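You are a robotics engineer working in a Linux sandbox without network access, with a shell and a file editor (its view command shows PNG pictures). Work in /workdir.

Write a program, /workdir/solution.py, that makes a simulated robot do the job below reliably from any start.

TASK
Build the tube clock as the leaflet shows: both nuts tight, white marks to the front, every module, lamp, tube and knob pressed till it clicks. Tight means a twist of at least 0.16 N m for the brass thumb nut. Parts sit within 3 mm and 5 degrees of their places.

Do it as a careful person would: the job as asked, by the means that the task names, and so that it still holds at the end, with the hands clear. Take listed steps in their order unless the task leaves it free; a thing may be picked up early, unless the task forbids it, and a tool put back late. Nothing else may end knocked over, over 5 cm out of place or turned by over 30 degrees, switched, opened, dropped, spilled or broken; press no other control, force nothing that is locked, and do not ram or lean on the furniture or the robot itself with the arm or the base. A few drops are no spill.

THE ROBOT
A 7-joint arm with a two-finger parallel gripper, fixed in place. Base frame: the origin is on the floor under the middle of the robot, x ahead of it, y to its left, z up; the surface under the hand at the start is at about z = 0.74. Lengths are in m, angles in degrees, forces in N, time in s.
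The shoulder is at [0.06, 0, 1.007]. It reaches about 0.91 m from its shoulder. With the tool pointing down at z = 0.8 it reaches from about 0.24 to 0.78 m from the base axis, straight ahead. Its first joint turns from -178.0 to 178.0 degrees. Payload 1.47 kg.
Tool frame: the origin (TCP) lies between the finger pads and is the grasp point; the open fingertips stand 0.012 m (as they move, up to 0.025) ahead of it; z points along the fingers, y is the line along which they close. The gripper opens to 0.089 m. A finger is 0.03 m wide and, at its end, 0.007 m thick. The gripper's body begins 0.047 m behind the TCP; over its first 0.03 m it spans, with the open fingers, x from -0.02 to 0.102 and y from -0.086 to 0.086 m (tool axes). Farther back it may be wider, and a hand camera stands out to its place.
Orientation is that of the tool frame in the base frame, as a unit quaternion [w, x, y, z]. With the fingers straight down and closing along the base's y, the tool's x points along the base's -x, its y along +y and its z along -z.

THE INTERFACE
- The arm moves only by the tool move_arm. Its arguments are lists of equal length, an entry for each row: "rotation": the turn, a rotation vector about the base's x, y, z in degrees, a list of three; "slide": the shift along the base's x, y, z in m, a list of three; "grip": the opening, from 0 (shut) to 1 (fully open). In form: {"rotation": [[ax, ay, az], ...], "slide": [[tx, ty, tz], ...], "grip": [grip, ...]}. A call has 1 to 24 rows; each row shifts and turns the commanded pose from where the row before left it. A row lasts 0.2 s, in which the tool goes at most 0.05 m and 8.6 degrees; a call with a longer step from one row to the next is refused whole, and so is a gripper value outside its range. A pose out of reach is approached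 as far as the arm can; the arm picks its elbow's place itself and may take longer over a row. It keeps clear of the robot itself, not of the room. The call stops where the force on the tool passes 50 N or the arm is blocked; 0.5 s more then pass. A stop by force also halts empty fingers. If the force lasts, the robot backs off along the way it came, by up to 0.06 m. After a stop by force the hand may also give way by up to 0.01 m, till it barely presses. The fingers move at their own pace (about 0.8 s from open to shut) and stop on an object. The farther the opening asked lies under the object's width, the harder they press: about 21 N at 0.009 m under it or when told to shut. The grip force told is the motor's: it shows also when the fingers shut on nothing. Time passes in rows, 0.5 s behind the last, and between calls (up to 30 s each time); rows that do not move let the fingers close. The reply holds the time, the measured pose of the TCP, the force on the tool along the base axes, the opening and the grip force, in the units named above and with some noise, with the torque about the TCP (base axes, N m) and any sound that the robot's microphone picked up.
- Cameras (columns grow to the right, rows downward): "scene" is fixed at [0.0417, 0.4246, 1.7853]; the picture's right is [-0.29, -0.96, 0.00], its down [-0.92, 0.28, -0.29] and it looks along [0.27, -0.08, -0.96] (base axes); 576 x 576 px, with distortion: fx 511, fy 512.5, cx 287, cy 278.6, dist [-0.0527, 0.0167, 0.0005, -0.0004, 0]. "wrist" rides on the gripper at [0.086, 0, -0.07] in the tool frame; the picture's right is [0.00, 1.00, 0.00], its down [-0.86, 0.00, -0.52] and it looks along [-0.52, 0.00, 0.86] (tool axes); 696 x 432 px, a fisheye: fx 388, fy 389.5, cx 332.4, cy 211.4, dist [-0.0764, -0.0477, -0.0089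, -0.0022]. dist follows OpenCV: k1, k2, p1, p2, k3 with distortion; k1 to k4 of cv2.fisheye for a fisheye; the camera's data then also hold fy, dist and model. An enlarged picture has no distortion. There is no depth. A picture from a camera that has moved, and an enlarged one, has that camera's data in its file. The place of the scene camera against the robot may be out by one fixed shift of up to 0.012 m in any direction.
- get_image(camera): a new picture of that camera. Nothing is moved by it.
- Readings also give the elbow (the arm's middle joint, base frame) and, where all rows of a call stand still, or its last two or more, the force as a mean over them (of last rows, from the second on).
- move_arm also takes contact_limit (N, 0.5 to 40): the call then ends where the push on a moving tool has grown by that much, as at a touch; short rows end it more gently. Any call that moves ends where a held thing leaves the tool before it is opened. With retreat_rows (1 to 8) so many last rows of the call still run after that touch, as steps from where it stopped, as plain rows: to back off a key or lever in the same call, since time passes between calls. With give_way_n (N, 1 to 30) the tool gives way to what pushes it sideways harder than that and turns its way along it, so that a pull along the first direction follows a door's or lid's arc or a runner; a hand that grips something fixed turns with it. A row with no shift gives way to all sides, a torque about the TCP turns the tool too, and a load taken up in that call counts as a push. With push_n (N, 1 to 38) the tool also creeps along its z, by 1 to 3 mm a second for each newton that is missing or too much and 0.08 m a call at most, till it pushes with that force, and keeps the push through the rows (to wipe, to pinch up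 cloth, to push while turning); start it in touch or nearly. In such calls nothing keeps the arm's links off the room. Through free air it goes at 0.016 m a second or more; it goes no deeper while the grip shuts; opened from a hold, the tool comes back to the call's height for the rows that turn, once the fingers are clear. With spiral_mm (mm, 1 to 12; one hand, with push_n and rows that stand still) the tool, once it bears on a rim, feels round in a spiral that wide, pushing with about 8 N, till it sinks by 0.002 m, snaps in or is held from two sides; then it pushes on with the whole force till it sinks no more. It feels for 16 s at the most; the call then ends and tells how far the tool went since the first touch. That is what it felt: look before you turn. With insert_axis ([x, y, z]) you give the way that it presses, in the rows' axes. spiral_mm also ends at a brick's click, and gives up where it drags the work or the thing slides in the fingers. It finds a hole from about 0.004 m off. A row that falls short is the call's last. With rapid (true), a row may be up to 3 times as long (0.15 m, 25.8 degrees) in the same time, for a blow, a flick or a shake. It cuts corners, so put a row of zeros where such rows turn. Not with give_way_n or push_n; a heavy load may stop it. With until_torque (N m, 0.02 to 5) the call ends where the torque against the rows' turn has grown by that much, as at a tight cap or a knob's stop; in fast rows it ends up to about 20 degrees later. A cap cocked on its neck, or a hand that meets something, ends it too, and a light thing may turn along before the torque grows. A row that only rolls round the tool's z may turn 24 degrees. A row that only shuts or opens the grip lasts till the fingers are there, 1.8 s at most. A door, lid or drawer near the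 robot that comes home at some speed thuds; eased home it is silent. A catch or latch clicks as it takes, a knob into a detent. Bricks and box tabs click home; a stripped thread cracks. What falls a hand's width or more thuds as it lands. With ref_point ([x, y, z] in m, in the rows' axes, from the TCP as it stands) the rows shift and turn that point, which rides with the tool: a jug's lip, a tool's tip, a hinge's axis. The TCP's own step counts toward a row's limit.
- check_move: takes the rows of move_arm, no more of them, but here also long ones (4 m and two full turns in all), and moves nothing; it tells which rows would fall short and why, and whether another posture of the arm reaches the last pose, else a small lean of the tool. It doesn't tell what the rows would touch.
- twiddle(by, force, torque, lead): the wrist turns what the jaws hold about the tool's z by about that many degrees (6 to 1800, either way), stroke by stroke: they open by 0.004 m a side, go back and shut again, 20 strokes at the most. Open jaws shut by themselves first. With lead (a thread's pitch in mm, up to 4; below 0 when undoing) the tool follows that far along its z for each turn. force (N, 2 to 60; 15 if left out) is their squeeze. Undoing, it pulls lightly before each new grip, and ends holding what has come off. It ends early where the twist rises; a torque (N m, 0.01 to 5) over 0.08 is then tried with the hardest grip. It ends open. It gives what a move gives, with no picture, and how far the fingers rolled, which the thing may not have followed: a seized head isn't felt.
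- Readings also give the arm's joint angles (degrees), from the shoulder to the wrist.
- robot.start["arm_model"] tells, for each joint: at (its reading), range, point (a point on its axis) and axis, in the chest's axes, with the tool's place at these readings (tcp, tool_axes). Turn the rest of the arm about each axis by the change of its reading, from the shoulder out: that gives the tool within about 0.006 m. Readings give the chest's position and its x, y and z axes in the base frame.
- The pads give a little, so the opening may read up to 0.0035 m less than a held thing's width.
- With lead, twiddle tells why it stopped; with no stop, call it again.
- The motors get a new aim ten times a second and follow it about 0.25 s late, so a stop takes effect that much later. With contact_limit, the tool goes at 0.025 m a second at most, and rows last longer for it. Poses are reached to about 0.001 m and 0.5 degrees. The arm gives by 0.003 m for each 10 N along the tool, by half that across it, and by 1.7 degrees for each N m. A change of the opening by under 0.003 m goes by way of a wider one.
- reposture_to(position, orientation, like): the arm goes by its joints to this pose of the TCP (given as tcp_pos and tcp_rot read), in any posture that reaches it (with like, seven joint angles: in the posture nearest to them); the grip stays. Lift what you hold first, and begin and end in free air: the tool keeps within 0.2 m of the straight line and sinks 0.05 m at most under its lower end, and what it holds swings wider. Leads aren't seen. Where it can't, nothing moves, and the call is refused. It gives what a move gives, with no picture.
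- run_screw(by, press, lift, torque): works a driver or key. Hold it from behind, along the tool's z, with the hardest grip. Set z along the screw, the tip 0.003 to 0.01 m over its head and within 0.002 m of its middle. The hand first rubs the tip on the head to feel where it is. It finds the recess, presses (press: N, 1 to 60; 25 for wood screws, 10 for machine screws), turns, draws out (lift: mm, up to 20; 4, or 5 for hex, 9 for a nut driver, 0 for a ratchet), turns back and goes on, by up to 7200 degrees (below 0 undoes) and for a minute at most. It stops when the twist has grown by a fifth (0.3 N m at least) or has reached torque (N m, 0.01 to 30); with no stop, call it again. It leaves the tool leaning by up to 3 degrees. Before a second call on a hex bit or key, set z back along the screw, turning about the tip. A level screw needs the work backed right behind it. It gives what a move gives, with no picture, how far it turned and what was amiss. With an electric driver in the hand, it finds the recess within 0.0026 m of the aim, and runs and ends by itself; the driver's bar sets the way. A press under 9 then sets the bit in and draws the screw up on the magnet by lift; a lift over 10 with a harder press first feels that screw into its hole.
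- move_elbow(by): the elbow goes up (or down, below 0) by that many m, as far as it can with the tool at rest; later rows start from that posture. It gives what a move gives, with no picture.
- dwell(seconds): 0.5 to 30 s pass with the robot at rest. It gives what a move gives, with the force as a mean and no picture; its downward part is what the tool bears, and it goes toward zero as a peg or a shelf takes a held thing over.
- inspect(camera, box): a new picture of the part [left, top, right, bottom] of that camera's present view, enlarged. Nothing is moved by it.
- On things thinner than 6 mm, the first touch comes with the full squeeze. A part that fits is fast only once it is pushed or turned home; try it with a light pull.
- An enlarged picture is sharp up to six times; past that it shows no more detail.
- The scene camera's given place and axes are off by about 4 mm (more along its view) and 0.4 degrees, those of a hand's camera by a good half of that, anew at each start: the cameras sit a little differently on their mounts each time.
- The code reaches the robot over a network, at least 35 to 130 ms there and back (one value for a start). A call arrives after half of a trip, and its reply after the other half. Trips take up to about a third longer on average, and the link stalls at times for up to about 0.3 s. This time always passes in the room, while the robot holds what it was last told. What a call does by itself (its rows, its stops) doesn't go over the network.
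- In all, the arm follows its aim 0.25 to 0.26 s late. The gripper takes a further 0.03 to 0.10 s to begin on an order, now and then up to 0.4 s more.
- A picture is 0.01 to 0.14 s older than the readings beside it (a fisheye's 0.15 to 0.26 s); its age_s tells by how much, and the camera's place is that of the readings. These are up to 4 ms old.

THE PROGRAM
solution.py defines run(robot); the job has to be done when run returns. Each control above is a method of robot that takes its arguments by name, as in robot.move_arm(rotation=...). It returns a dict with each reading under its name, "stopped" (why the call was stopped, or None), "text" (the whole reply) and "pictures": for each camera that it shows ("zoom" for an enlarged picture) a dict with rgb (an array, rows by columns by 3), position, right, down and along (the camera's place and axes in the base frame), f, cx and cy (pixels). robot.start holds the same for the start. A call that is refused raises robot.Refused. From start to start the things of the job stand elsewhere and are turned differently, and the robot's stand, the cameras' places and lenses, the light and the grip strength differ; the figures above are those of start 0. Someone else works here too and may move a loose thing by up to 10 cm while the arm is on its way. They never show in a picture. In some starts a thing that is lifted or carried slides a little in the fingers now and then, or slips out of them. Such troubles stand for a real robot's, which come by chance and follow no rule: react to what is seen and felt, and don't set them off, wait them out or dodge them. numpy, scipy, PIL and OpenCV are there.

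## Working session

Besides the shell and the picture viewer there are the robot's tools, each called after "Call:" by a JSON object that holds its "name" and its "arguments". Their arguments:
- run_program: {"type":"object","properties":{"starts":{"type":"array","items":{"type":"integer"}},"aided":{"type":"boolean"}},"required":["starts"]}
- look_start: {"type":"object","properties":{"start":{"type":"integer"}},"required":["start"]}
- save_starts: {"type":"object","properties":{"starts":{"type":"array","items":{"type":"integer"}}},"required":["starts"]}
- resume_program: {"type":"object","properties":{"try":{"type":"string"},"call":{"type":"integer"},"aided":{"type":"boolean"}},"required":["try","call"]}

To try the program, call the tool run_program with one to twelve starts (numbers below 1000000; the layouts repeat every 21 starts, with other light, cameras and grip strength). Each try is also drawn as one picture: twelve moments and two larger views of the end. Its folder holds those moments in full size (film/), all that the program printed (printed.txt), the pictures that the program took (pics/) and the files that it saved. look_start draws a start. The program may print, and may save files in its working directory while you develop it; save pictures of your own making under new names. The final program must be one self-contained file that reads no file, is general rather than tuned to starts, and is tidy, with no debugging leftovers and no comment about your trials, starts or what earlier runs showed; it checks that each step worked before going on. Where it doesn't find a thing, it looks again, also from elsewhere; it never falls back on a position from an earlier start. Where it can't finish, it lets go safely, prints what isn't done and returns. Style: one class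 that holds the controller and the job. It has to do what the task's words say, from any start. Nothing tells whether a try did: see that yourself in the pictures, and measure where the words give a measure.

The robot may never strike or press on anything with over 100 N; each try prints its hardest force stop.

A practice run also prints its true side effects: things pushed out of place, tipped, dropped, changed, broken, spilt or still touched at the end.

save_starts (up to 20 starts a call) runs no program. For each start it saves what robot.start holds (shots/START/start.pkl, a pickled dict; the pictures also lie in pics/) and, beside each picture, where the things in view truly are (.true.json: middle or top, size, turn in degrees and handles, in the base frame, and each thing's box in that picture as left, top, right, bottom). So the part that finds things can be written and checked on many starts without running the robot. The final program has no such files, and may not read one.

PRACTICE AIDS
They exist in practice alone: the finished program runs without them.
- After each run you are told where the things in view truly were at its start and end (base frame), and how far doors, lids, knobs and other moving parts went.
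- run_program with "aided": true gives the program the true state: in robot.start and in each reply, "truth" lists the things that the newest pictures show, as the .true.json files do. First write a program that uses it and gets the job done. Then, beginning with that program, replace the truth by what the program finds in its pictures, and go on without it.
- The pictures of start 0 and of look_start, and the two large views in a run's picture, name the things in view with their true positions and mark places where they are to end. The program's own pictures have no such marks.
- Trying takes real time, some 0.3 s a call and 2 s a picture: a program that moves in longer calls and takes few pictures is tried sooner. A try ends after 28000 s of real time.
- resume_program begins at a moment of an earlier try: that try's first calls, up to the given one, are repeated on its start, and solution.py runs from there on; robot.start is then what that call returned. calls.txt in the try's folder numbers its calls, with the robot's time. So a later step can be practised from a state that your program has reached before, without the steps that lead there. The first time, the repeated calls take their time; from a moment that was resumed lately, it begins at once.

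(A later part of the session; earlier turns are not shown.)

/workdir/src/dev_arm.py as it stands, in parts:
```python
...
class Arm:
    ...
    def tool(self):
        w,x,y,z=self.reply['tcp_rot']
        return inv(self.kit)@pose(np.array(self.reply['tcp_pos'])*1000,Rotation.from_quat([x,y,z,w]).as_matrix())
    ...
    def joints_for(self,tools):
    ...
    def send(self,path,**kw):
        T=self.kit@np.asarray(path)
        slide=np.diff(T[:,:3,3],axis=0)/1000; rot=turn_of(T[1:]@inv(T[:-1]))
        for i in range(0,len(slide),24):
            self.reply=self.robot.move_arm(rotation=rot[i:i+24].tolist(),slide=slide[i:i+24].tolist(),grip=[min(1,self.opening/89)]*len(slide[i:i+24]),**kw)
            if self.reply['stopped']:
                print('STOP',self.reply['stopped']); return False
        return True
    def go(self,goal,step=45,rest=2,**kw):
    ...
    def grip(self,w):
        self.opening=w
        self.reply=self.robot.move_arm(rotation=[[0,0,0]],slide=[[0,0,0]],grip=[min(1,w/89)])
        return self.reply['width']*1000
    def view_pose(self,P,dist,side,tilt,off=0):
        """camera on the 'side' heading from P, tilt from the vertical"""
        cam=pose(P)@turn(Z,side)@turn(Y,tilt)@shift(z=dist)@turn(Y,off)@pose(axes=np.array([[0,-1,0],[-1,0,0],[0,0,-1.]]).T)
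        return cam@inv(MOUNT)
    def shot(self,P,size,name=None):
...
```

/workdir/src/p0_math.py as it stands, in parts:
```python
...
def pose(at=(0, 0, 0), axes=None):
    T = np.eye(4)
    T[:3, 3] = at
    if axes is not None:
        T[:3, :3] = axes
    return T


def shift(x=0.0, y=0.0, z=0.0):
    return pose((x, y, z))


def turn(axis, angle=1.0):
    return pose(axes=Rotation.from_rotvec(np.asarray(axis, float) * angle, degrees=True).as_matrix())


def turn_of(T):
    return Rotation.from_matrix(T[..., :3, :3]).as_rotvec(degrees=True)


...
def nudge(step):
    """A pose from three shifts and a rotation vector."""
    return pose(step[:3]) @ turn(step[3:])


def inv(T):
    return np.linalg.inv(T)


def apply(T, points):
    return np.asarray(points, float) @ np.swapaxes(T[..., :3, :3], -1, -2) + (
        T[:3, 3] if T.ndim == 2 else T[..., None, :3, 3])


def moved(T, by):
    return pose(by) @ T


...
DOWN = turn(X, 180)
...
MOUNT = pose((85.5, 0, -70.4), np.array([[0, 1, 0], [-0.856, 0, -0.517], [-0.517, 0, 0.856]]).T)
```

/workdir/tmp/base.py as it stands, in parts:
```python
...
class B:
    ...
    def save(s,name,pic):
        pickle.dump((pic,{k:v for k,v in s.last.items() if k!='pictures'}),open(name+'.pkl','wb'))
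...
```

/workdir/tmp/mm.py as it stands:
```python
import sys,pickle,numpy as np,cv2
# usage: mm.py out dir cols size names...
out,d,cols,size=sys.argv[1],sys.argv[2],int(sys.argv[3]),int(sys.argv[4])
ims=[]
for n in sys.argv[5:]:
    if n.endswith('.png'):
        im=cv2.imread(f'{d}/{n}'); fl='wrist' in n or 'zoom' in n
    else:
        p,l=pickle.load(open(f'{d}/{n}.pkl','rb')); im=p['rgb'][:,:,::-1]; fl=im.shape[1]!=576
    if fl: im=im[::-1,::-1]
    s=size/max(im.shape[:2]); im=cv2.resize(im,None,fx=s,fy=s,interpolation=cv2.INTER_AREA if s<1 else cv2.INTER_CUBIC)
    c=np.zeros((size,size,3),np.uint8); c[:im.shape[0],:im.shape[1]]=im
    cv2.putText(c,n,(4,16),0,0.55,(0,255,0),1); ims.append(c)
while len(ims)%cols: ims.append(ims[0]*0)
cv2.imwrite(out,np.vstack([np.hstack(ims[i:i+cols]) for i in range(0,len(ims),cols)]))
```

```bash
cd /workdir; head -12 runs/008_start12/printed.txt; ls runs/008_start12/*.pkl | xargs -n1 basename | tr '\n' ' '; python3 tmp/mm.py tmp/a.png runs/008_start12 6 300 b0l b0r b1l b2r b3l b4r b5l b7l knob0 knob1 yel0 yel1 nut0 nut1 tube0 tube1 lamp0 lamp1 fas0 red0 red1 blue0 blue1 spa0;  python3 -c "
import pickle
for n in ['b0l','b0r','knob0','tube0','spa0']:
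    p,r,w=pickle.load(open('runs/008_start12/'+n+'.pkl','rb')); print({k:v for k,v in p.items() if k!='rgb'})
print(r['text'])
"
```

```text
[ 45.  10.   0. 116.  -1.  56. 150.] [52.1, 9.5, -7.5, 116.2, 1.0, 55.3, 149.0] [0.  0.9 1.1] [-0.03 -0.15 -0.14]
[ 43.  13.   0. 112.  -1.  56.  99.] [51.4, 12.6, -8.4, 112.0, 0.6, 55.4, 98.0] [-0.5  0.8 -0.8] [0.28 0.15 0.03]
[ 48.   9.   0. 119.  -9.  43.  39.] [48.5, 9.2, -0.7, 118.7, -8.7, 43.4, 38.8] [ 0.3 -0.1  0.4] [-0.18 -0.16  0.09]
[ 46.  13.   0. 112.   5.  50. -42.] [38.1, 13.1, 8.9, 112.5, 2.4, 49.6, -39.8] [ 0.5 -0.6 -0.5] [-0.13  0.29  0.03]
[  52.   11.    0.  115.   -5.   53. -100.] [36.1, 11.9, 17.2, 114.5, -9.1, 53.9, -96.8] [ 0.6 -0.1  0.9] [ 0.3  -0.07 -0.05]
[  53.   -1.    0.  134.  -15.   36. -131.] [33.5, -0.7, 19.2, 134.6, -13.7, 35.6, -131.7] [-0.5 -0.2  0.5] [-0.35  0.03  0.22]
[  37.   34.    0.   80.   16.   88. -146.] [29.2, 34.7, 11.6, 79.2, 9.7, 87.1, -142.6] [ 0.3  0.5 -1. ] [ 0.19 -0.   -0.31]
[ 34.   0.   0. 137.  36.  35.  95.] [41.5, 0.1, -7.6, 136.8, 35.7, 34.7, 95.8] [-1.   0.2  0.1] [-0.06  0.3   0.1 ]
[ 12.  42.   0.  82.  16.  53. 103.] [26.4, 43.7, -20.0, 80.5, 32.5, 56.4, 94.6] [-2.3 -0.5  0.5] [ 0.19 -0.25  0.28]
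[  19.   39.    0.   86.   -6.   47. -147.] [3.1, 41.3, 21.0, 85.2, -23.7, 50.0, -137.1] [-0.1  1.2  1.5] [0.16 0.1  0.12]
[ 24.  47.   0.  71. -18.  62.  97.] [41.7, 50.9, -28.4, 71.3, 6.1, 61.2, 85.1] [ 1.4 -0.2  0.9] [-0.21  0.22 -0.03]
[ 18.  34.   0.  94.  17.  47. 107.] [35.1, 36.2, -21.4, 92.8, 32.5, 50.6, 97.9] [-0.1  0.7  0.1] [ 0.09 -0.01 -0.04]
b0l.pkl b0r.pkl b1l.pkl b1r.pkl b2l.pkl b2r.pkl b3l.pkl b3r.pkl b4l.pkl b4r.pkl b5l.pkl b5r.pkl b6l.pkl b6r.pkl b7l.pkl b7r.pkl blue0.pkl blue1.pkl blue2.pkl fas0.pkl fas1.pkl fas2.pkl knob0.pkl knob1.pkl knob2.pkl lamp0.pkl lamp1.pkl lamp2.pkl nut0.pkl nut1.pkl nut2.pkl red0.pkl red1.pkl red2.pkl spa0.pkl spa1.pkl spa2.pkl tube0.pkl tube1.pkl tube2.pkl yel0.pkl yel1.pkl yel2.pkl {'position': array([0.3902, 0.2672, 0.9748]), 'right': array([-9.666e-01,  2.565e-01,  5.000e-04]), 'down': array([0.2219, 0.835 , 0.5036]), 'along': array([ 0.1287,  0.4869, -0.8639]), 'f': 772.7, 'cx': 40.2, 'cy': 179.7, 'age_s': 0.233, 'box': [314, 141, 565, 392]}
{'position': array([0.3902, 0.2672, 0.9748]), 'right': array([-9.666e-01,  2.563e-01,  5.000e-04]), 'down': array([0.2217, 0.835 , 0.5035]), 'along': array([ 0.1286,  0.4869, -0.864 ]), 'f': 416.7, 'cx': 676.5, 'cy': 540.2, 'age_s': 0.223, 'box': [53, 0, 348, 295]}
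{'position': array([0.6792, 0.0817, 0.88  ]), 'right': array([-0.9838,  0.1793, -0.0022]), 'down': array([0.1246, 0.6926, 0.7105]), 'along': array([ 0.129 ,  0.6987, -0.7037]), 'f': 2570.7, 'cx': 339.8, 'cy': 384.6, 'age_s': 0.223, 'box': [282, 154, 385, 258]}
{'position': array([0.5568, 0.0331, 0.9485]), 'right': array([-0.9854,  0.1702, -0.0018]), 'down': array([0.1187, 0.6947, 0.7094]), 'along': array([ 0.1221,  0.6988, -0.7048]), 'f': 1387.2, 'cx': 347.2, 'cy': 341.3, 'age_s': 0.227, 'box': [240, 120, 425, 306]}
{'position': array([0.1289, 0.4063, 0.88  ]), 'right': array([-9.061e-01, -4.231e-01, -8.000e-04]), 'down': array([-0.3003,  0.6421,  0.7054]), 'along': array([-0.298 ,  0.6393, -0.7088]), 'f': 2596.4, 'cx': 323.5, 'cy': 350.2, 'age_s': 0.236, 'box': [296, 171, 376, 251]}
6.69 times; it has an f, cx and cy of its ownTraceback (most recent call last):
  File "/workdir/tmp/mm.py", line 9, in <module>
    p,l=pickle.load(open(f'{d}/{n}.pkl','rb')); im=p['rgb'][:,:,::-1]; fl=im.shape[1]!=576
    ^^^
ValueError: too many values to unpack (expected 2)
```

View /workdir/tmp/a.png

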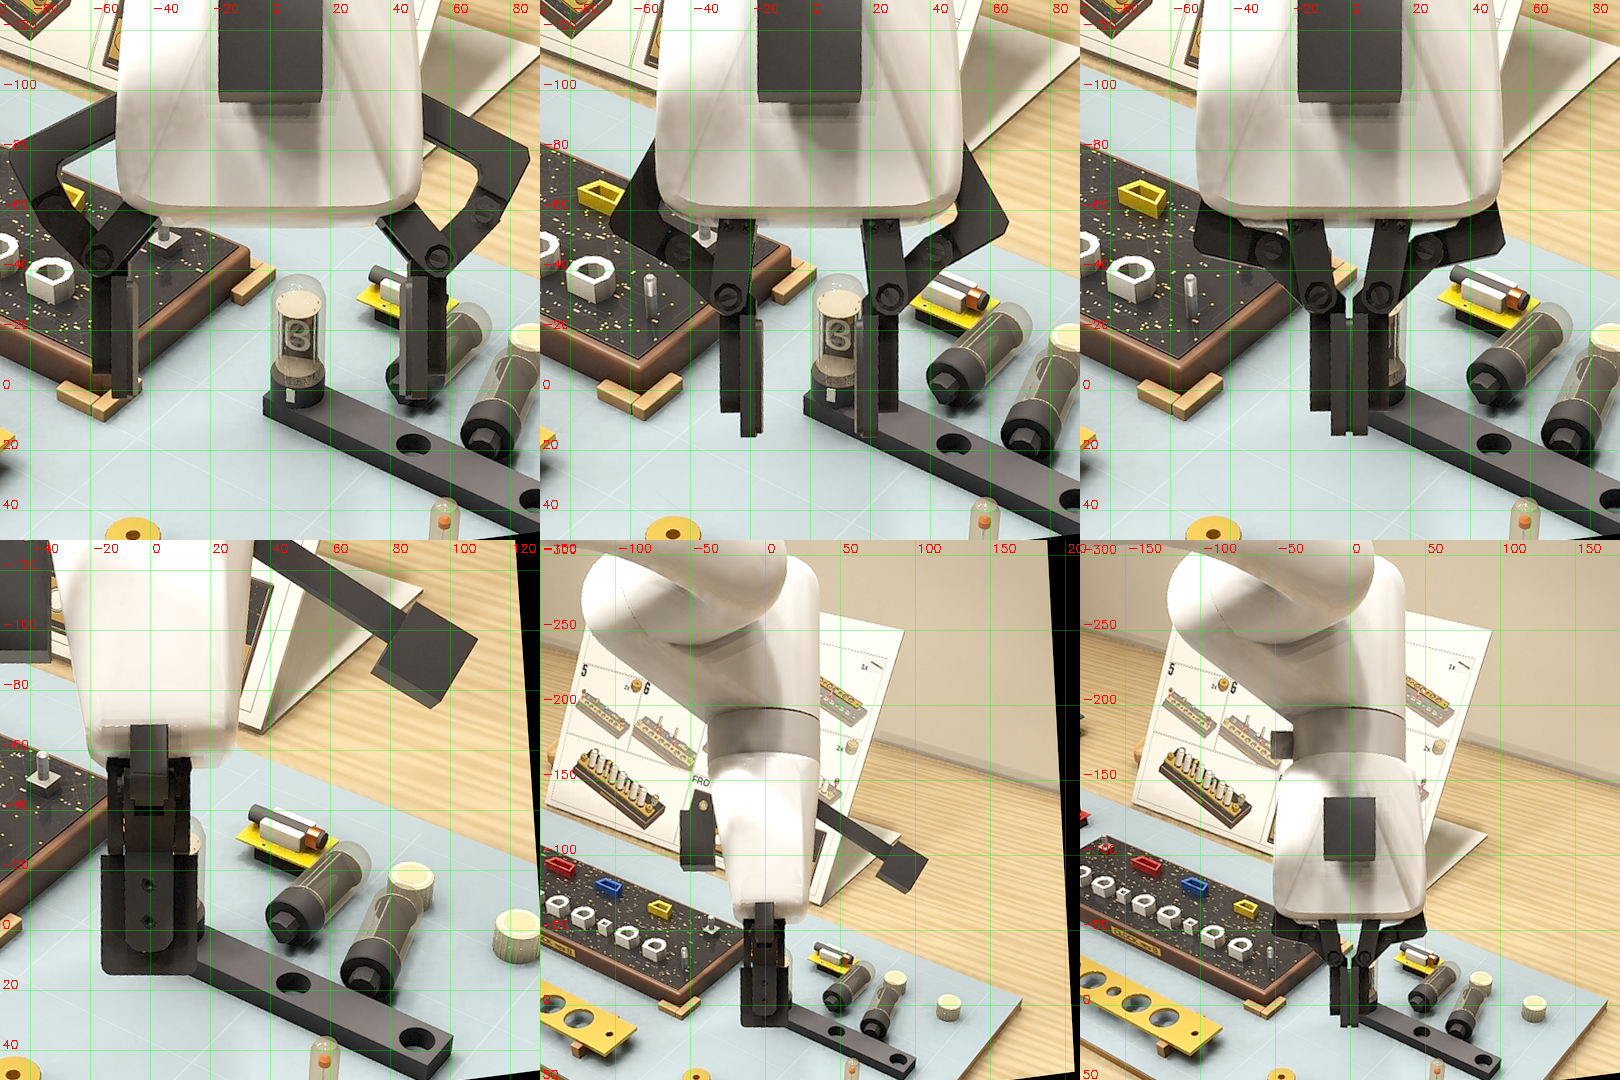

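```bash
cd /workdir; sed -i "s/p,l=pickle.load(open(f'{d}\/{n}.pkl','rb')); im/p=pickle.load(open(f'{d}\/{n}.pkl','rb'))[0]; im/" tmp/mm.py; python3 tmp/mm.py tmp/a.png runs/008_start12 6 300 b0l b2r b3l b7l knob0 knob1 yel0 yel1 nut0 nut1 tube0 lamp0 lamp1 red0 red1 blue0 blue1 spa0
```

```text
(no output)
```

View /workdir/tmp/a.png

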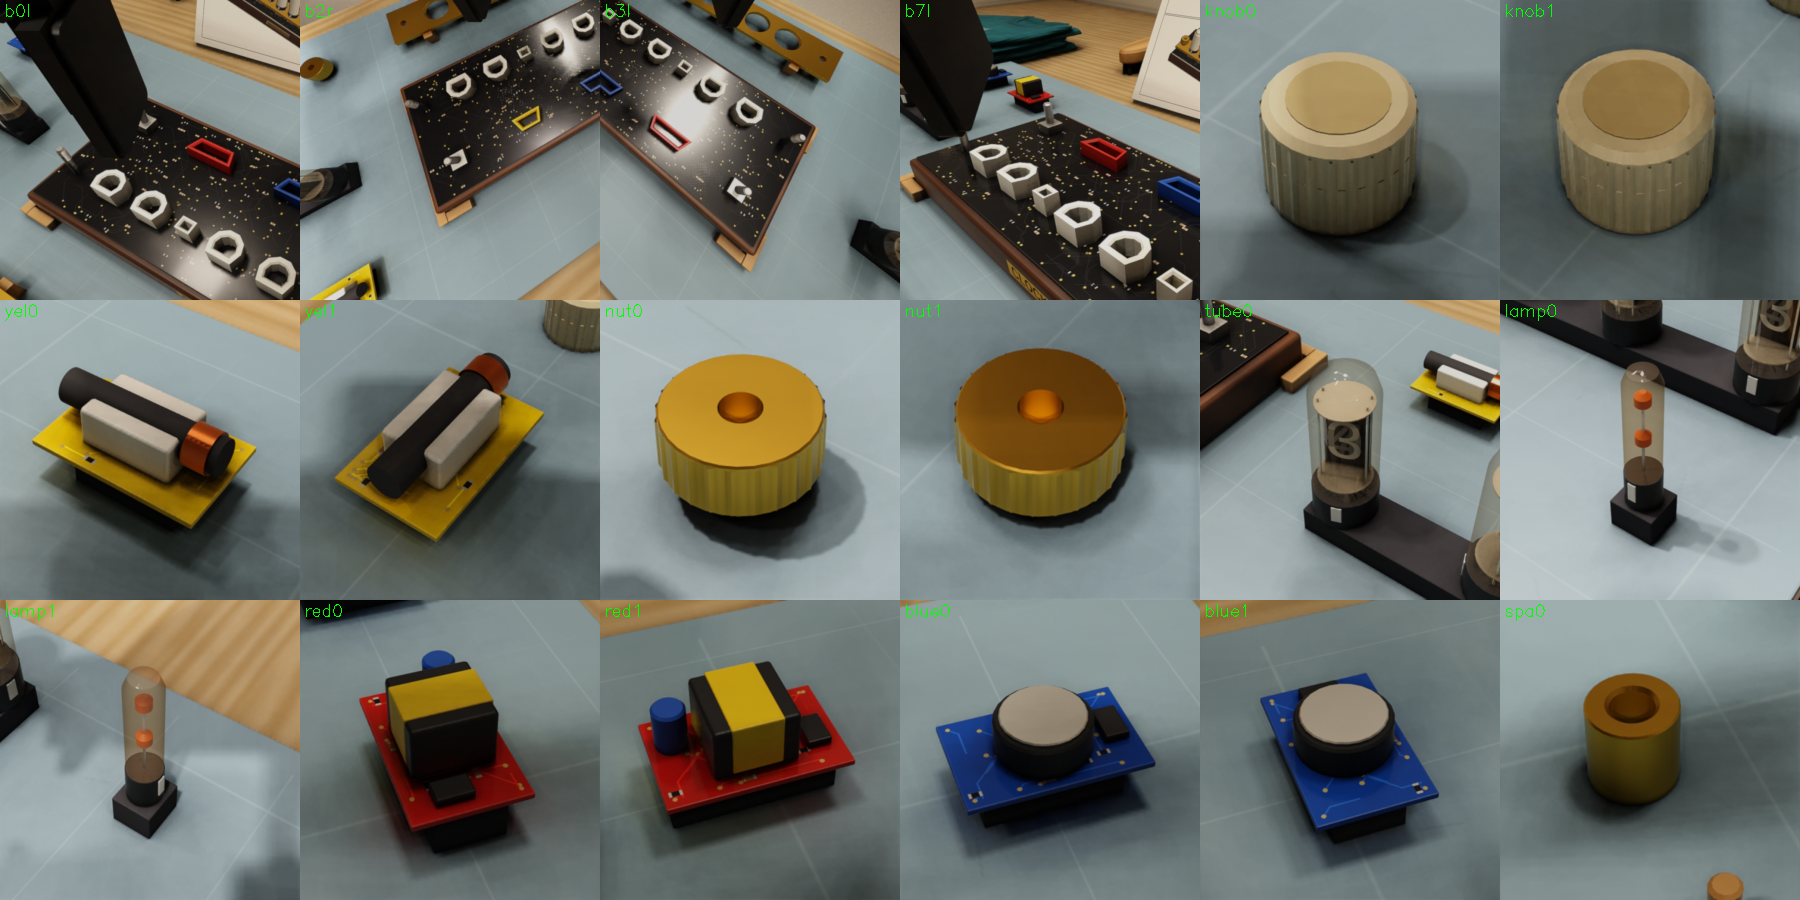

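```bash
cd /workdir; cat > tmp/cal0.py <<'E'
import sys,pickle,glob
exec(open('src/p0_math.py').read())
from scipy.optimize import least_squares
np.set_printoptions(precision=3,suppress=True,linewidth=150)
D='runs/008_start12/'
kit=pose((316,274,752))@turn(Z,-45)@shift(y=128)
def load(n,D=D):
    p=pickle.load(open(D+n+'.pkl','rb'))[0]
    A=np.array([p['right'],p['down'],p['along']]).T; u,_,v=np.linalg.svd(A)
    return dict(img=p['rgb'],f=p['f'],c=np.array([p['cx'],p['cy']]),cam=pose(p['position']*1000,u@v),name=n)
def proj(v,P,d,kit=kit):
    q=apply(inv(v['cam']@nudge(d))@kit,P); return v['c']+v['f']*q[...,:2]/q[...,2:]
def ground(v,uv,z,d):
    C=inv(kit)@v['cam']@nudge(d); r=np.c_[(uv-v['c'])/v['f'],np.ones(len(uv))]@C[:3,:3].T
    return C[:3,3]+r*((z-C[2,3])/r[:,2])[:,None]
def ortho(v,z,lo,hi,s,d,kit=kit):
    x,y=np.meshgrid(np.arange(lo[0],hi[0],1/s),np.arange(hi[1],lo[1],-1/s))
    uv=proj(v,np.stack([x,y,x*0+z],-1),d,kit).astype('f4')
    return cv2.remap(v['img'],uv[...,0],uv[...,1],cv2.INTER_CUBIC)
if __name__=='__main__':
    V=[load(f'b{k}{s}') for k in range(8) for s in 'lr']
    d=np.zeros(6); z=20
    for it in range(2):
        sift=cv2.SIFT_create(3000); F=[]
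        for v in V:
            o=cv2.cvtColor(ortho(v,z,(-165,-30),(165,75),4,d),cv2.COLOR_RGB2GRAY)
            k,de=sift.detectAndCompute(o,None); P=np.array([[-165+a.pt[0]/4,75-a.pt[1]/4,z] for a in k]); F.append((P,proj(v,P,d),de))
        M=[]
        for i,j in itertools.combinations(range(len(V)),2):
            m=[a for a,b in cv2.BFMatcher().knnMatch(F[i][2],F[j][2],k=2) if a.distance<0.7*b.distance and np.linalg.norm(F[i][0][a.queryIdx]-F[j][0][a.trainIdx])<(12,1)[it]]
            if len(m)>15: M.append((i,j,F[i][1][[a.queryIdx for a in m]],F[j][1][[a.trainIdx for a in m]]))
        def res(x): return np.concatenate([(ground(V[i],a,x[6],x[:6])-ground(V[j],b,x[6],x[:6]))[:,:2].ravel() for i,j,a,b in M])
        r=least_squares(res,np.r_[d,z],loss='cauchy',f_scale=0.2); d=r.x[:6]; z=r.x[6]
        print(len(M),len(r.fun),r.x,np.median(abs(r.fun)))
    for i,j,a,b in M[:14]: print(V[i]['name'],V[j]['name'],len(a),np.median((ground(V[i],a,z,d)-ground(V[j],b,z,d))[:,:2],0))
    np.save('tmp/d12.npy',d)
    # nominal mount
    ms=[]
    for f in glob.glob(D+'*.pkl'):
        p,r,w=pickle.load(open(f,'rb'))
        if 'tcp_rot' not in r: print(r.keys()); break
        w,x,y,zz=r['tcp_rot']; T=pose(np.array(r['tcp_pos'])*1000,Rotation.from_quat([x,y,zz,w]).as_matrix())
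        m=inv(T@MOUNT)@load(f.split('/')[-1][:-4])['cam']; ms.append(np.r_[m[:3,3],turn_of(m)])
    if ms: print(np.mean(ms,0),np.std(ms,0))
E
python3 tmp/cal0.py
```

```text
56 4940 [-1.591  0.149 34.17  -0.004  0.149  0.27  25.159] 0.17232861024450052
50 4556 [-1.883  0.173 28.37  -0.003  0.215  0.153 25.196] 0.14720293046853783
b0l b1l 90 [-0.372 -0.035]
b0l b1r 33 [-0.429 -0.037]
b0l b2l 54 [ 0.103 -0.133]
b0l b3l 17 [-0.093 -0.248]
b0l b4l 48 [-0.374  0.053]
b0l b6l 46 [-0.218 -0.098]
b0l b7l 40 [-0.082  0.075]
b0r b2r 30 [0.075 0.174]
b0r b3r 35 [-0.139 -0.188]
b0r b4l 28 [-0.217  0.186]
b0r b4r 30 [-0.249  0.135]
b0r b5r 40 [-0.163  0.147]
b0r b6r 49 [ 0.041 -0.008]
b0r b7r 22 [-0.768  0.407]
dict_keys(['stopped', 'text', '4.16 times; it has an f, cx and cy of its own', 'truth'])
```

```bash
cd /workdir; cat > tmp/look.py <<'E'
def look(a,P,dist,side,tilt,shots,off=0):
    T=a.view_pose(P,dist,side,tilt,off); q,ok=a.joints_for([T])
    if not ok[0] or abs(q[0,6])>172: print('skip',P,side,np.round(q[0]),ok); return
    hop(a,T)
    for n,(Q,s) in shots.items(): a.shot(np.array(Q,float),s,n)
def hop(a,T,h=130):
    S=a.tool()
    if np.linalg.norm(S[:2,3]-T[:2,3])>60 and min(S[2,3],T[2,3])<h:
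        if S[2,3]<h: a.go(moved(S,(0,0,h-S[2,3])),rest=0)
        if T[2,3]<h: a.go(moved(T,(0,0,h-T[2,3])),rest=0)
    a.go(T)
def err(a,T):
    e=a.tool()@inv(T); return np.round(a.tool()[:3,3]-T[:3,3],2),np.round(turn_of(e),2)
E
cat > tmp/e2.py <<'E'
def run(robot):
    a=Arm(robot); a.kit=pose((210,380,752))@turn(Z,-45)@shift(y=128)
    k=0
    for side,tilt,xs,dist in [(-40,25,(-115,0,115),190),(215,25,(115,0,-115),190),(180,2,(-115,0,115),200),(100,35,(60,-60),230)]:
        for x in xs:
            look(a,(x,20,25),dist,side,tilt,{f'b{k}':((x,20,25),125)}); k+=1
    for nm,P,sz,d,vs in [('lt',(255,-85,13),100,200,[(180,10),(130,40),(-10,45)]),('rack',(270,0,10),100,200,[(-40,25),(215,35)]),('lamp',(-368,-85,35),90,200,[(-10,45),(250,45)]),('bin',(-446,-54,5),260,260,[(-10,35),(-110,30)])]:
        for j,(side,tilt) in enumerate(vs):
            look(a,P,d,side,tilt,{f'{nm}{j}':(P,sz)})
    T=pose((-230,-100,60))@turn(Z,0)@DOWN
    hop(a,T); print('arrive',*err(a,T))
    for i in range(3):
        a.go(T,rest=1); print('fix',*err(a,T))
    for d in [(0.2,0,0)]*4+[(-0.2,0,0)]*4+[(0,0.5,0)]*2+[(0,-0.5,0)]*2+[(0,0,0)]*2+[(0,0,-0.3)]*3:
        S=a.tool(); a.send([S,moved(S,d),moved(S,d)]); print(d,*err(a,T))
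    for w in (89,60,40,26,14,0):
        a.grip(w); a.go(moved(T,(0,0,-28)),rest=0)
        f0=a.reply['wrist_force']
        a.go(moved(T,(0,0,-52)),step=1.0,rest=0,contact_limit=3)
        print(w,a.reply['width'],np.round(a.tool()[:3,3],2),f0,a.reply['wrist_force'],a.reply['clock'])
        if w==89: print(a.reply['text'])
        a.go(moved(T,(0,0,-28)),rest=0); print('  back',*err(a,moved(T,(0,0,-28))))
E
cat src/p0_math.py src/dev_arm.py tmp/look.py tmp/e2.py > solution.py
```

```text
(no output)
```

Call:
{"name": "run_program", "arguments": {"starts": [15]}}

```text
start 15: the program ran to its end; ended at 164 s after 114 calls; force stops 0; side effects: none; picture: runs/009_start15/film.png
truly, at the start (base frame, m): brass spacer middle [0.178, 0.328, 0.747], turned 23.0 degrees; brass spacer middle [0.025, 0.673, 0.759], turned 115.0 degrees; gold fascia middle [0.21, 0.38, 0.768], turned -45.0 degrees; brass thumb nut middle [0.389, 0.205, 0.76], turned -45.0 degrees; brass thumb nut middle [0.419, 0.172, 0.76], turned -86.0 degrees; digit tube middle [0.124, 0.647, 0.793], turned -45.0 degrees; digit tube middle [0.078, 0.693, 0.793], turned -10.0 degrees; digit tube middle [-0.053, 0.748, 0.753], turned 136.0 degrees; digit tube middle [0.421, 0.23, 0.765], turned 93.0 degrees; digit tube middle [0.523, 0.248, 0.793], turned -115.0 degrees; digit tube middle [0.569, 0.202, 0.793], turned -45.0 degrees; colon lamp middle [-0.02, 0.671, 0.787], turned -40.0 degrees; colon lamp middle [0.513, 0.152, 0.787], turned -45.0 degrees; red power module middle [0.184, 0.714, 0.768], turned -45.0 degrees; blue timer module middle [0.12, 0.778, 0.766], turned 45.0 degrees; yellow receiver module middle [0.544, 0.354, 0.767], turned -45.0 degrees
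truly, at the end (base frame, m): brass spacer middle [0.178, 0.328, 0.747], turned 23.0 degrees; brass spacer middle [0.025, 0.673, 0.759], turned 115.0 degrees; gold fascia middle [0.21, 0.38, 0.768], turned -45.0 degrees; brass thumb nut middle [0.389, 0.205, 0.76], turned -45.0 degrees; brass thumb nut middle [0.419, 0.172, 0.76], turned -86.0 degrees; digit tube middle [0.124, 0.647, 0.793], turned -45.0 degrees; digit tube middle [0.078, 0.693, 0.793], turned -10.0 degrees; digit tube middle [-0.053, 0.748, 0.753], turned 136.0 degrees; digit tube middle [0.421, 0.23, 0.765], turned 93.0 degrees; digit tube middle [0.523, 0.248, 0.793], turned -115.0 degrees; digit tube middle [0.569, 0.202, 0.793], turned -45.0 degrees; colon lamp middle [-0.02, 0.671, 0.787], turned -40.0 degrees; colon lamp middle [0.513, 0.152, 0.787], turned -45.0 degrees; red power module middle [0.184, 0.714, 0.768], turned -45.0 degrees; blue timer module middle [0.12, 0.778, 0.766], turned 45.0 degrees; yellow receiver module middle [0.544, 0.354, 0.767], turned -45.0 degrees
 0) [-0.02  0.21 -0.2 ] [-0.15  0.06 -0.03]
(0, 0, 0) [-0.02  0.21 -0.2 ] [-0.15  0.06 -0.03]
(0, 0, -0.3) [-0.02  0.21 -0.2 ] [-0.15  0.06 -0.03]
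(0, 0, -0.3) [-0.02  0.21 -0.2 ] [-0.15  0.06 -0.03]
(0, 0, -0.3) [-0.02  0.21 -0.2 ] [-0.15  0.06 -0.03]
STOP stopped in row 21: the force on the tool changed by as much as was asked; the commanded pose now lies on the row's line, as far along as the tool got
89 0.0886 [-229.03  -99.65   12.5 ] [-0.5, 0.0, 0.9] [0.9, -0.7, 0.9] 136.4
clock: 136.4
tcp_pos: [0.0681, 0.562, 0.7645]
tcp_rot: [-0.002, 0.924, -0.382, 0.002]
wrist_force: [0.9, -0.7, 0.9]
ft_torque: [-0.03, 0.01, 0.03]
width: 0.0886
grip_force: 0.1
joint angles: [68.8, 35.9, 22.5, 105.7, -19.9, 42.1, 147.3]
elbow: [0.118, 0.2042, 1.2171]
joints allow a turn about the tool's z of: [70.0, -350.0]
chest position: [0.0, 0.0001, 1.0071]
chest axes: [[1.0, 0.0, 0.0], [0.0, 1.0, 0.0], [0.0, 0.0, 1.0]]
stopped in row 21: the force on the tool changed by as much as was asked; the commanded pose now lies on the row's line, as far along as the tool got
  back [-0.94 -0.71  0.8 ] [-0.04  0.11 -0.03]
STOP stopped in row 12: the force on the tool changed by as much as was asked; the commanded pose now lies on the row's line, as far along as the tool got
60 0.0601 [-229.53  -98.73   21.1 ] [0.7, -0.4, -0.4] [-0.8, -0.2, 0.4] 142.6
  back [-0.38 -0.14 -0.5 ] [ 0.15 -0.06 -0.03]
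STOP stopped in row 10: the force on the tool changed by as much as was asked; the commanded pose now lies on the row's line, as far along as the tool got
40 0.0401 [-229.39  -99.86   24.2 ] [0.0, 0.2, -0.3] [-0.1, 0.7, 0.0] 147.9
  back [ 0.69  0.5  -0.7 ] [-0.49 -0.33 -0.03]
STOP stopped in row 10: the force on the tool changed by as much as was asked; the commanded pose now lies on the row's line, as far along as the tool got
26 0.0259 [-230.66 -100.56   25.  ] [0.0, 0.1, -0.4] [0.3, -0.6, 1.0] 153.1
  back [-0.09  0.43 -0.5 ] [ 0.26 -0.02 -0.03]
STOP stopped in row 10: the force on the tool changed by as much as was asked; the commanded pose now lies on the row's line, as far along as the tool got
14 0.0136 [-229.95 -100.28   25.2 ] [0.7, 0.5, -0.8] [-1.0, -1.5, -0.1] 158.5
  back [-0.3  -0.35  0.6 ] [ 0.26 -0.02 -0.03]
STOP stopped in row 10: the force on the tool changed by as much as was asked; the commanded pose now lies on the row's line, as far along as the tool got
0 0.0 [-229.17  -99.65   24.4 ] [-0.2, -0.6, -0.5] [0.6, 0.3, 1.4] 163.6
  back [-0.59 -0.21  0.  ] [-0.17 -0.19 -0.03]
```

```bash
cd /workdir; cat runs/009_start15/printed.txt | cut -c1-200 | head -30
```

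```text
skip (-446, -54, 5) -110 [ 102.   69.    0.   20.    1.   91. -103.] [False]
arrive [-2.14 -0.07  0.3 ] [-0.38 -0.28 -0.03]
fix [ 0.19 -0.14 -0.5 ] [-0.04  0.11 -0.03]
fix [0.33 0.43 0.6 ] [ 0.36  0.03 -0.03]
fix [-0.23  0.28 -0.1 ] [-0.15  0.06 -0.03]
(0.2, 0, 0) [-0.09  0.28 -0.1 ] [-0.15  0.06 -0.03]
(0.2, 0, 0) [ 1.11 -0.07 -0.3 ] [-0.15  0.06 -0.03]
(0.2, 0, 0) [ 0.97  0.07 -0.1 ] [-0.15  0.06 -0.03]
(0.2, 0, 0) [ 1.04  0.   -0.2 ] [-0.15  0.06 -0.03]
(-0.2, 0, 0) [ 1.04  0.   -0.2 ] [-0.15  0.06 -0.03]
(-0.2, 0, 0) [ 1.04  0.   -0.2 ] [-0.15  0.06 -0.03]
(-0.2, 0, 0) [ 1.04  0.   -0.2 ] [-0.15  0.06 -0.03]
(-0.2, 0, 0) [ 0.97  0.07 -0.2 ] [-0.15  0.06 -0.03]
(0, 0.5, 0) [-0.09  0.28 -0.2 ] [-0.15  0.06 -0.03]
(0, 0.5, 0) [ 0.19  1.27 -0.1 ] [-0.15  0.06 -0.03]
(0, -0.5, 0) [ 0.19  1.13 -0.1 ] [-0.15  0.06 -0.03]
(0, -0.5, 0) [-0.09  0.14 -0.2 ] [-0.15  0.06 -0.03]
(0, 0, 0) [-0.02  0.21 -0.2 ] [-0.15  0.06 -0.03]
(0, 0, 0) [-0.02  0.21 -0.2 ] [-0.15  0.06 -0.03]
(0, 0, -0.3) [-0.02  0.21 -0.2 ] [-0.15  0.06 -0.03]
(0, 0, -0.3) [-0.02  0.21 -0.2 ] [-0.15  0.06 -0.03]
(0, 0, -0.3) [-0.02  0.21 -0.2 ] [-0.15  0.06 -0.03]
STOP stopped in row 21: the force on the tool changed by as much as was asked; the commanded pose now lies on the row's line, as far along as the tool got
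89 0.0886 [-229.03  -99.65   12.5 ] [-0.5, 0.0, 0.9] [0.9, -0.7, 0.9] 136.4
clock: 136.4
tcp_pos: [0.0681, 0.562, 0.7645]
tcp_rot: [-0.002, 0.924, -0.382, 0.002]
wrist_force: [0.9, -0.7, 0.9]
ft_torque: [-0.03, 0.01, 0.03]
width: 0.0886
```

```bash
cd /workdir; sed -e "s#008_start12#009_start15#; s/316,274,752/210,380,752/; s/V=\[load(f'b{k}{s}') for k in range(8) for s in 'lr'\]/V=[load(f'b{k}') for k in range(11)]/; s/d12.npy/d15.npy/; s/z=20/z=24/" tmp/cal0.py | sed '/# nominal mount/,$d' > tmp/cal1.py; cat >> tmp/cal1.py <<'E'
    ms=[]
    for i in range(41):
        r=pickle.load(open(f'shots/{i}/start.pkl','rb')); p=r['pictures']['wrist']
        w,x,y,zz=r['tcp_rot']; T=pose(np.array(r['tcp_pos'])*1000,Rotation.from_quat([x,y,zz,w]).as_matrix())
        m=inv(T@MOUNT)@pose(p['position']*1000,np.array([p['right'],p['down'],p['along']]).T); ms.append(np.r_[m[:3,3],turn_of(m)])
    print(np.mean(ms,0),np.std(ms,0))
    for zz in (33,35,37):
        pass
    # height of the socket tops: agreement of the views
    for nm,lo,hi in [('sock',(-125,-14),(-65,14)),('lsock',(-55,-8),(-40,8)),('red',(-85,38),(-45,60)),('pot',(-140,38),(-120,58))]:
        best=[]
        for zz in np.arange(z+2,z+20,0.25):
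            o=[cv2.cvtColor(ortho(V[k],zz,lo,hi,6,d),cv2.COLOR_RGB2GRAY).astype('f4') for k in (0,5,6,10)]
            g=[np.hypot(cv2.Sobel(a,-1,1,0),cv2.Sobel(a,-1,0,1))**.5 for a in o]
            best.append((np.mean(np.prod(g,0)),zz))
        print(nm,sorted(best)[-2:])
E
python3 tmp/cal1.py
```

```text
31 3120 [-1.64   2.038 -1.615 -0.161  0.108  0.098 24.352] 0.13925523864247324
31 2744 [-1.755  1.927 -1.62  -0.194  0.14   0.091 24.371] 0.1219985932379295
b0 b1 38 [0.266 0.076]
b0 b5 66 [ 0.137 -0.109]
b0 b6 36 [0.116 0.233]
b1 b2 42 [-0.197 -0.022]
b1 b3 25 [-0.26  -0.157]
b1 b4 73 [-0.268  0.115]
b1 b5 76 [-0.139 -0.17 ]
b1 b6 35 [-0.167  0.111]
b1 b7 42 [-0.04  -0.018]
b1 b10 22 [-0.344 -0.105]
b2 b3 60 [-0.    -0.155]
b2 b4 41 [-0.066  0.08 ]
b2 b7 17 [ 0.251 -0.032]
b2 b8 19 [ 0.009 -0.157]
[-0.091 -0.156 -0.15  -0.007  0.005 -0.024] [0.266 0.263 0.193 0.047 0.043 0.049]
sock [(np.float32(1769.3097), np.float64(36.120643309467994)), (np.float32(1825.085), np.float64(36.370643309467994))]
lsock [(np.float32(69.93109), np.float64(26.620643309467994)), (np.float32(80.03355), np.float64(26.370643309467994))]
red [(np.float32(787.69635), np.float64(33.120643309467994)), (np.float32(804.7172), np.float64(33.370643309467994))]
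pot [(np.float32(41.72322), np.float64(26.620643309467994)), (np.float32(51.930676), np.float64(26.370643309467994))]
```

```bash
cd /workdir; cat > tmp/o1.py <<'E'
src=open('tmp/cal1.py').read().split("if __name__")[0]; exec(src)
d=np.load('tmp/d15.npy')
def grid(v,z,lo,hi,s,st=5,d=d,g=0.7):
    im=ortho(v,z,lo,hi,s,d)[:,:,::-1]; im=(255*(im/255.)**g).astype('u1'); o=im.copy()
    for a in range(-500,500,st):
        x=int(round((a-lo[0])*s)); y=int(round((hi[1]-a)*s))
        cv2.line(o,(x,0),(x,2000),(0,255,0),1); cv2.line(o,(0,y),(2000,y),(0,255,0),1)
    im=cv2.addWeighted(im,.75,o,.25,0)
    for a in range(-500,500,st*2):
        x=int(round((a-lo[0])*s)); y=int(round((hi[1]-a)*s))
        cv2.putText(im,str(a),(x-8,10),0,.38,(0,255,255),1); cv2.putText(im,str(a),(0,y+3),0,.38,(0,255,255),1)
    return im
if __name__=='__main__':
    V={k:load(f'b{k}') for k in range(11)}
    r1=np.hstack([grid(V[6],36.4,(-165,-20),(-35,20),7),grid(V[7],36.4,(-60,-20),(60,20),7)])
    r2=np.hstack([grid(V[6],33.4,(-165,30),(-35,70),7),grid(V[7],33.4,(-30,30),(90,70),7)])
    r3=np.hstack([grid(V[8],33.4,(45,30),(175,70),7),grid(V[8],36.4,(50,-20),(170,20),7)])
    cv2.imwrite('tmp/a.png',np.vstack([r1,r2,r3]))
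E
python3 tmp/o1.py
```

```text
(no output)
```

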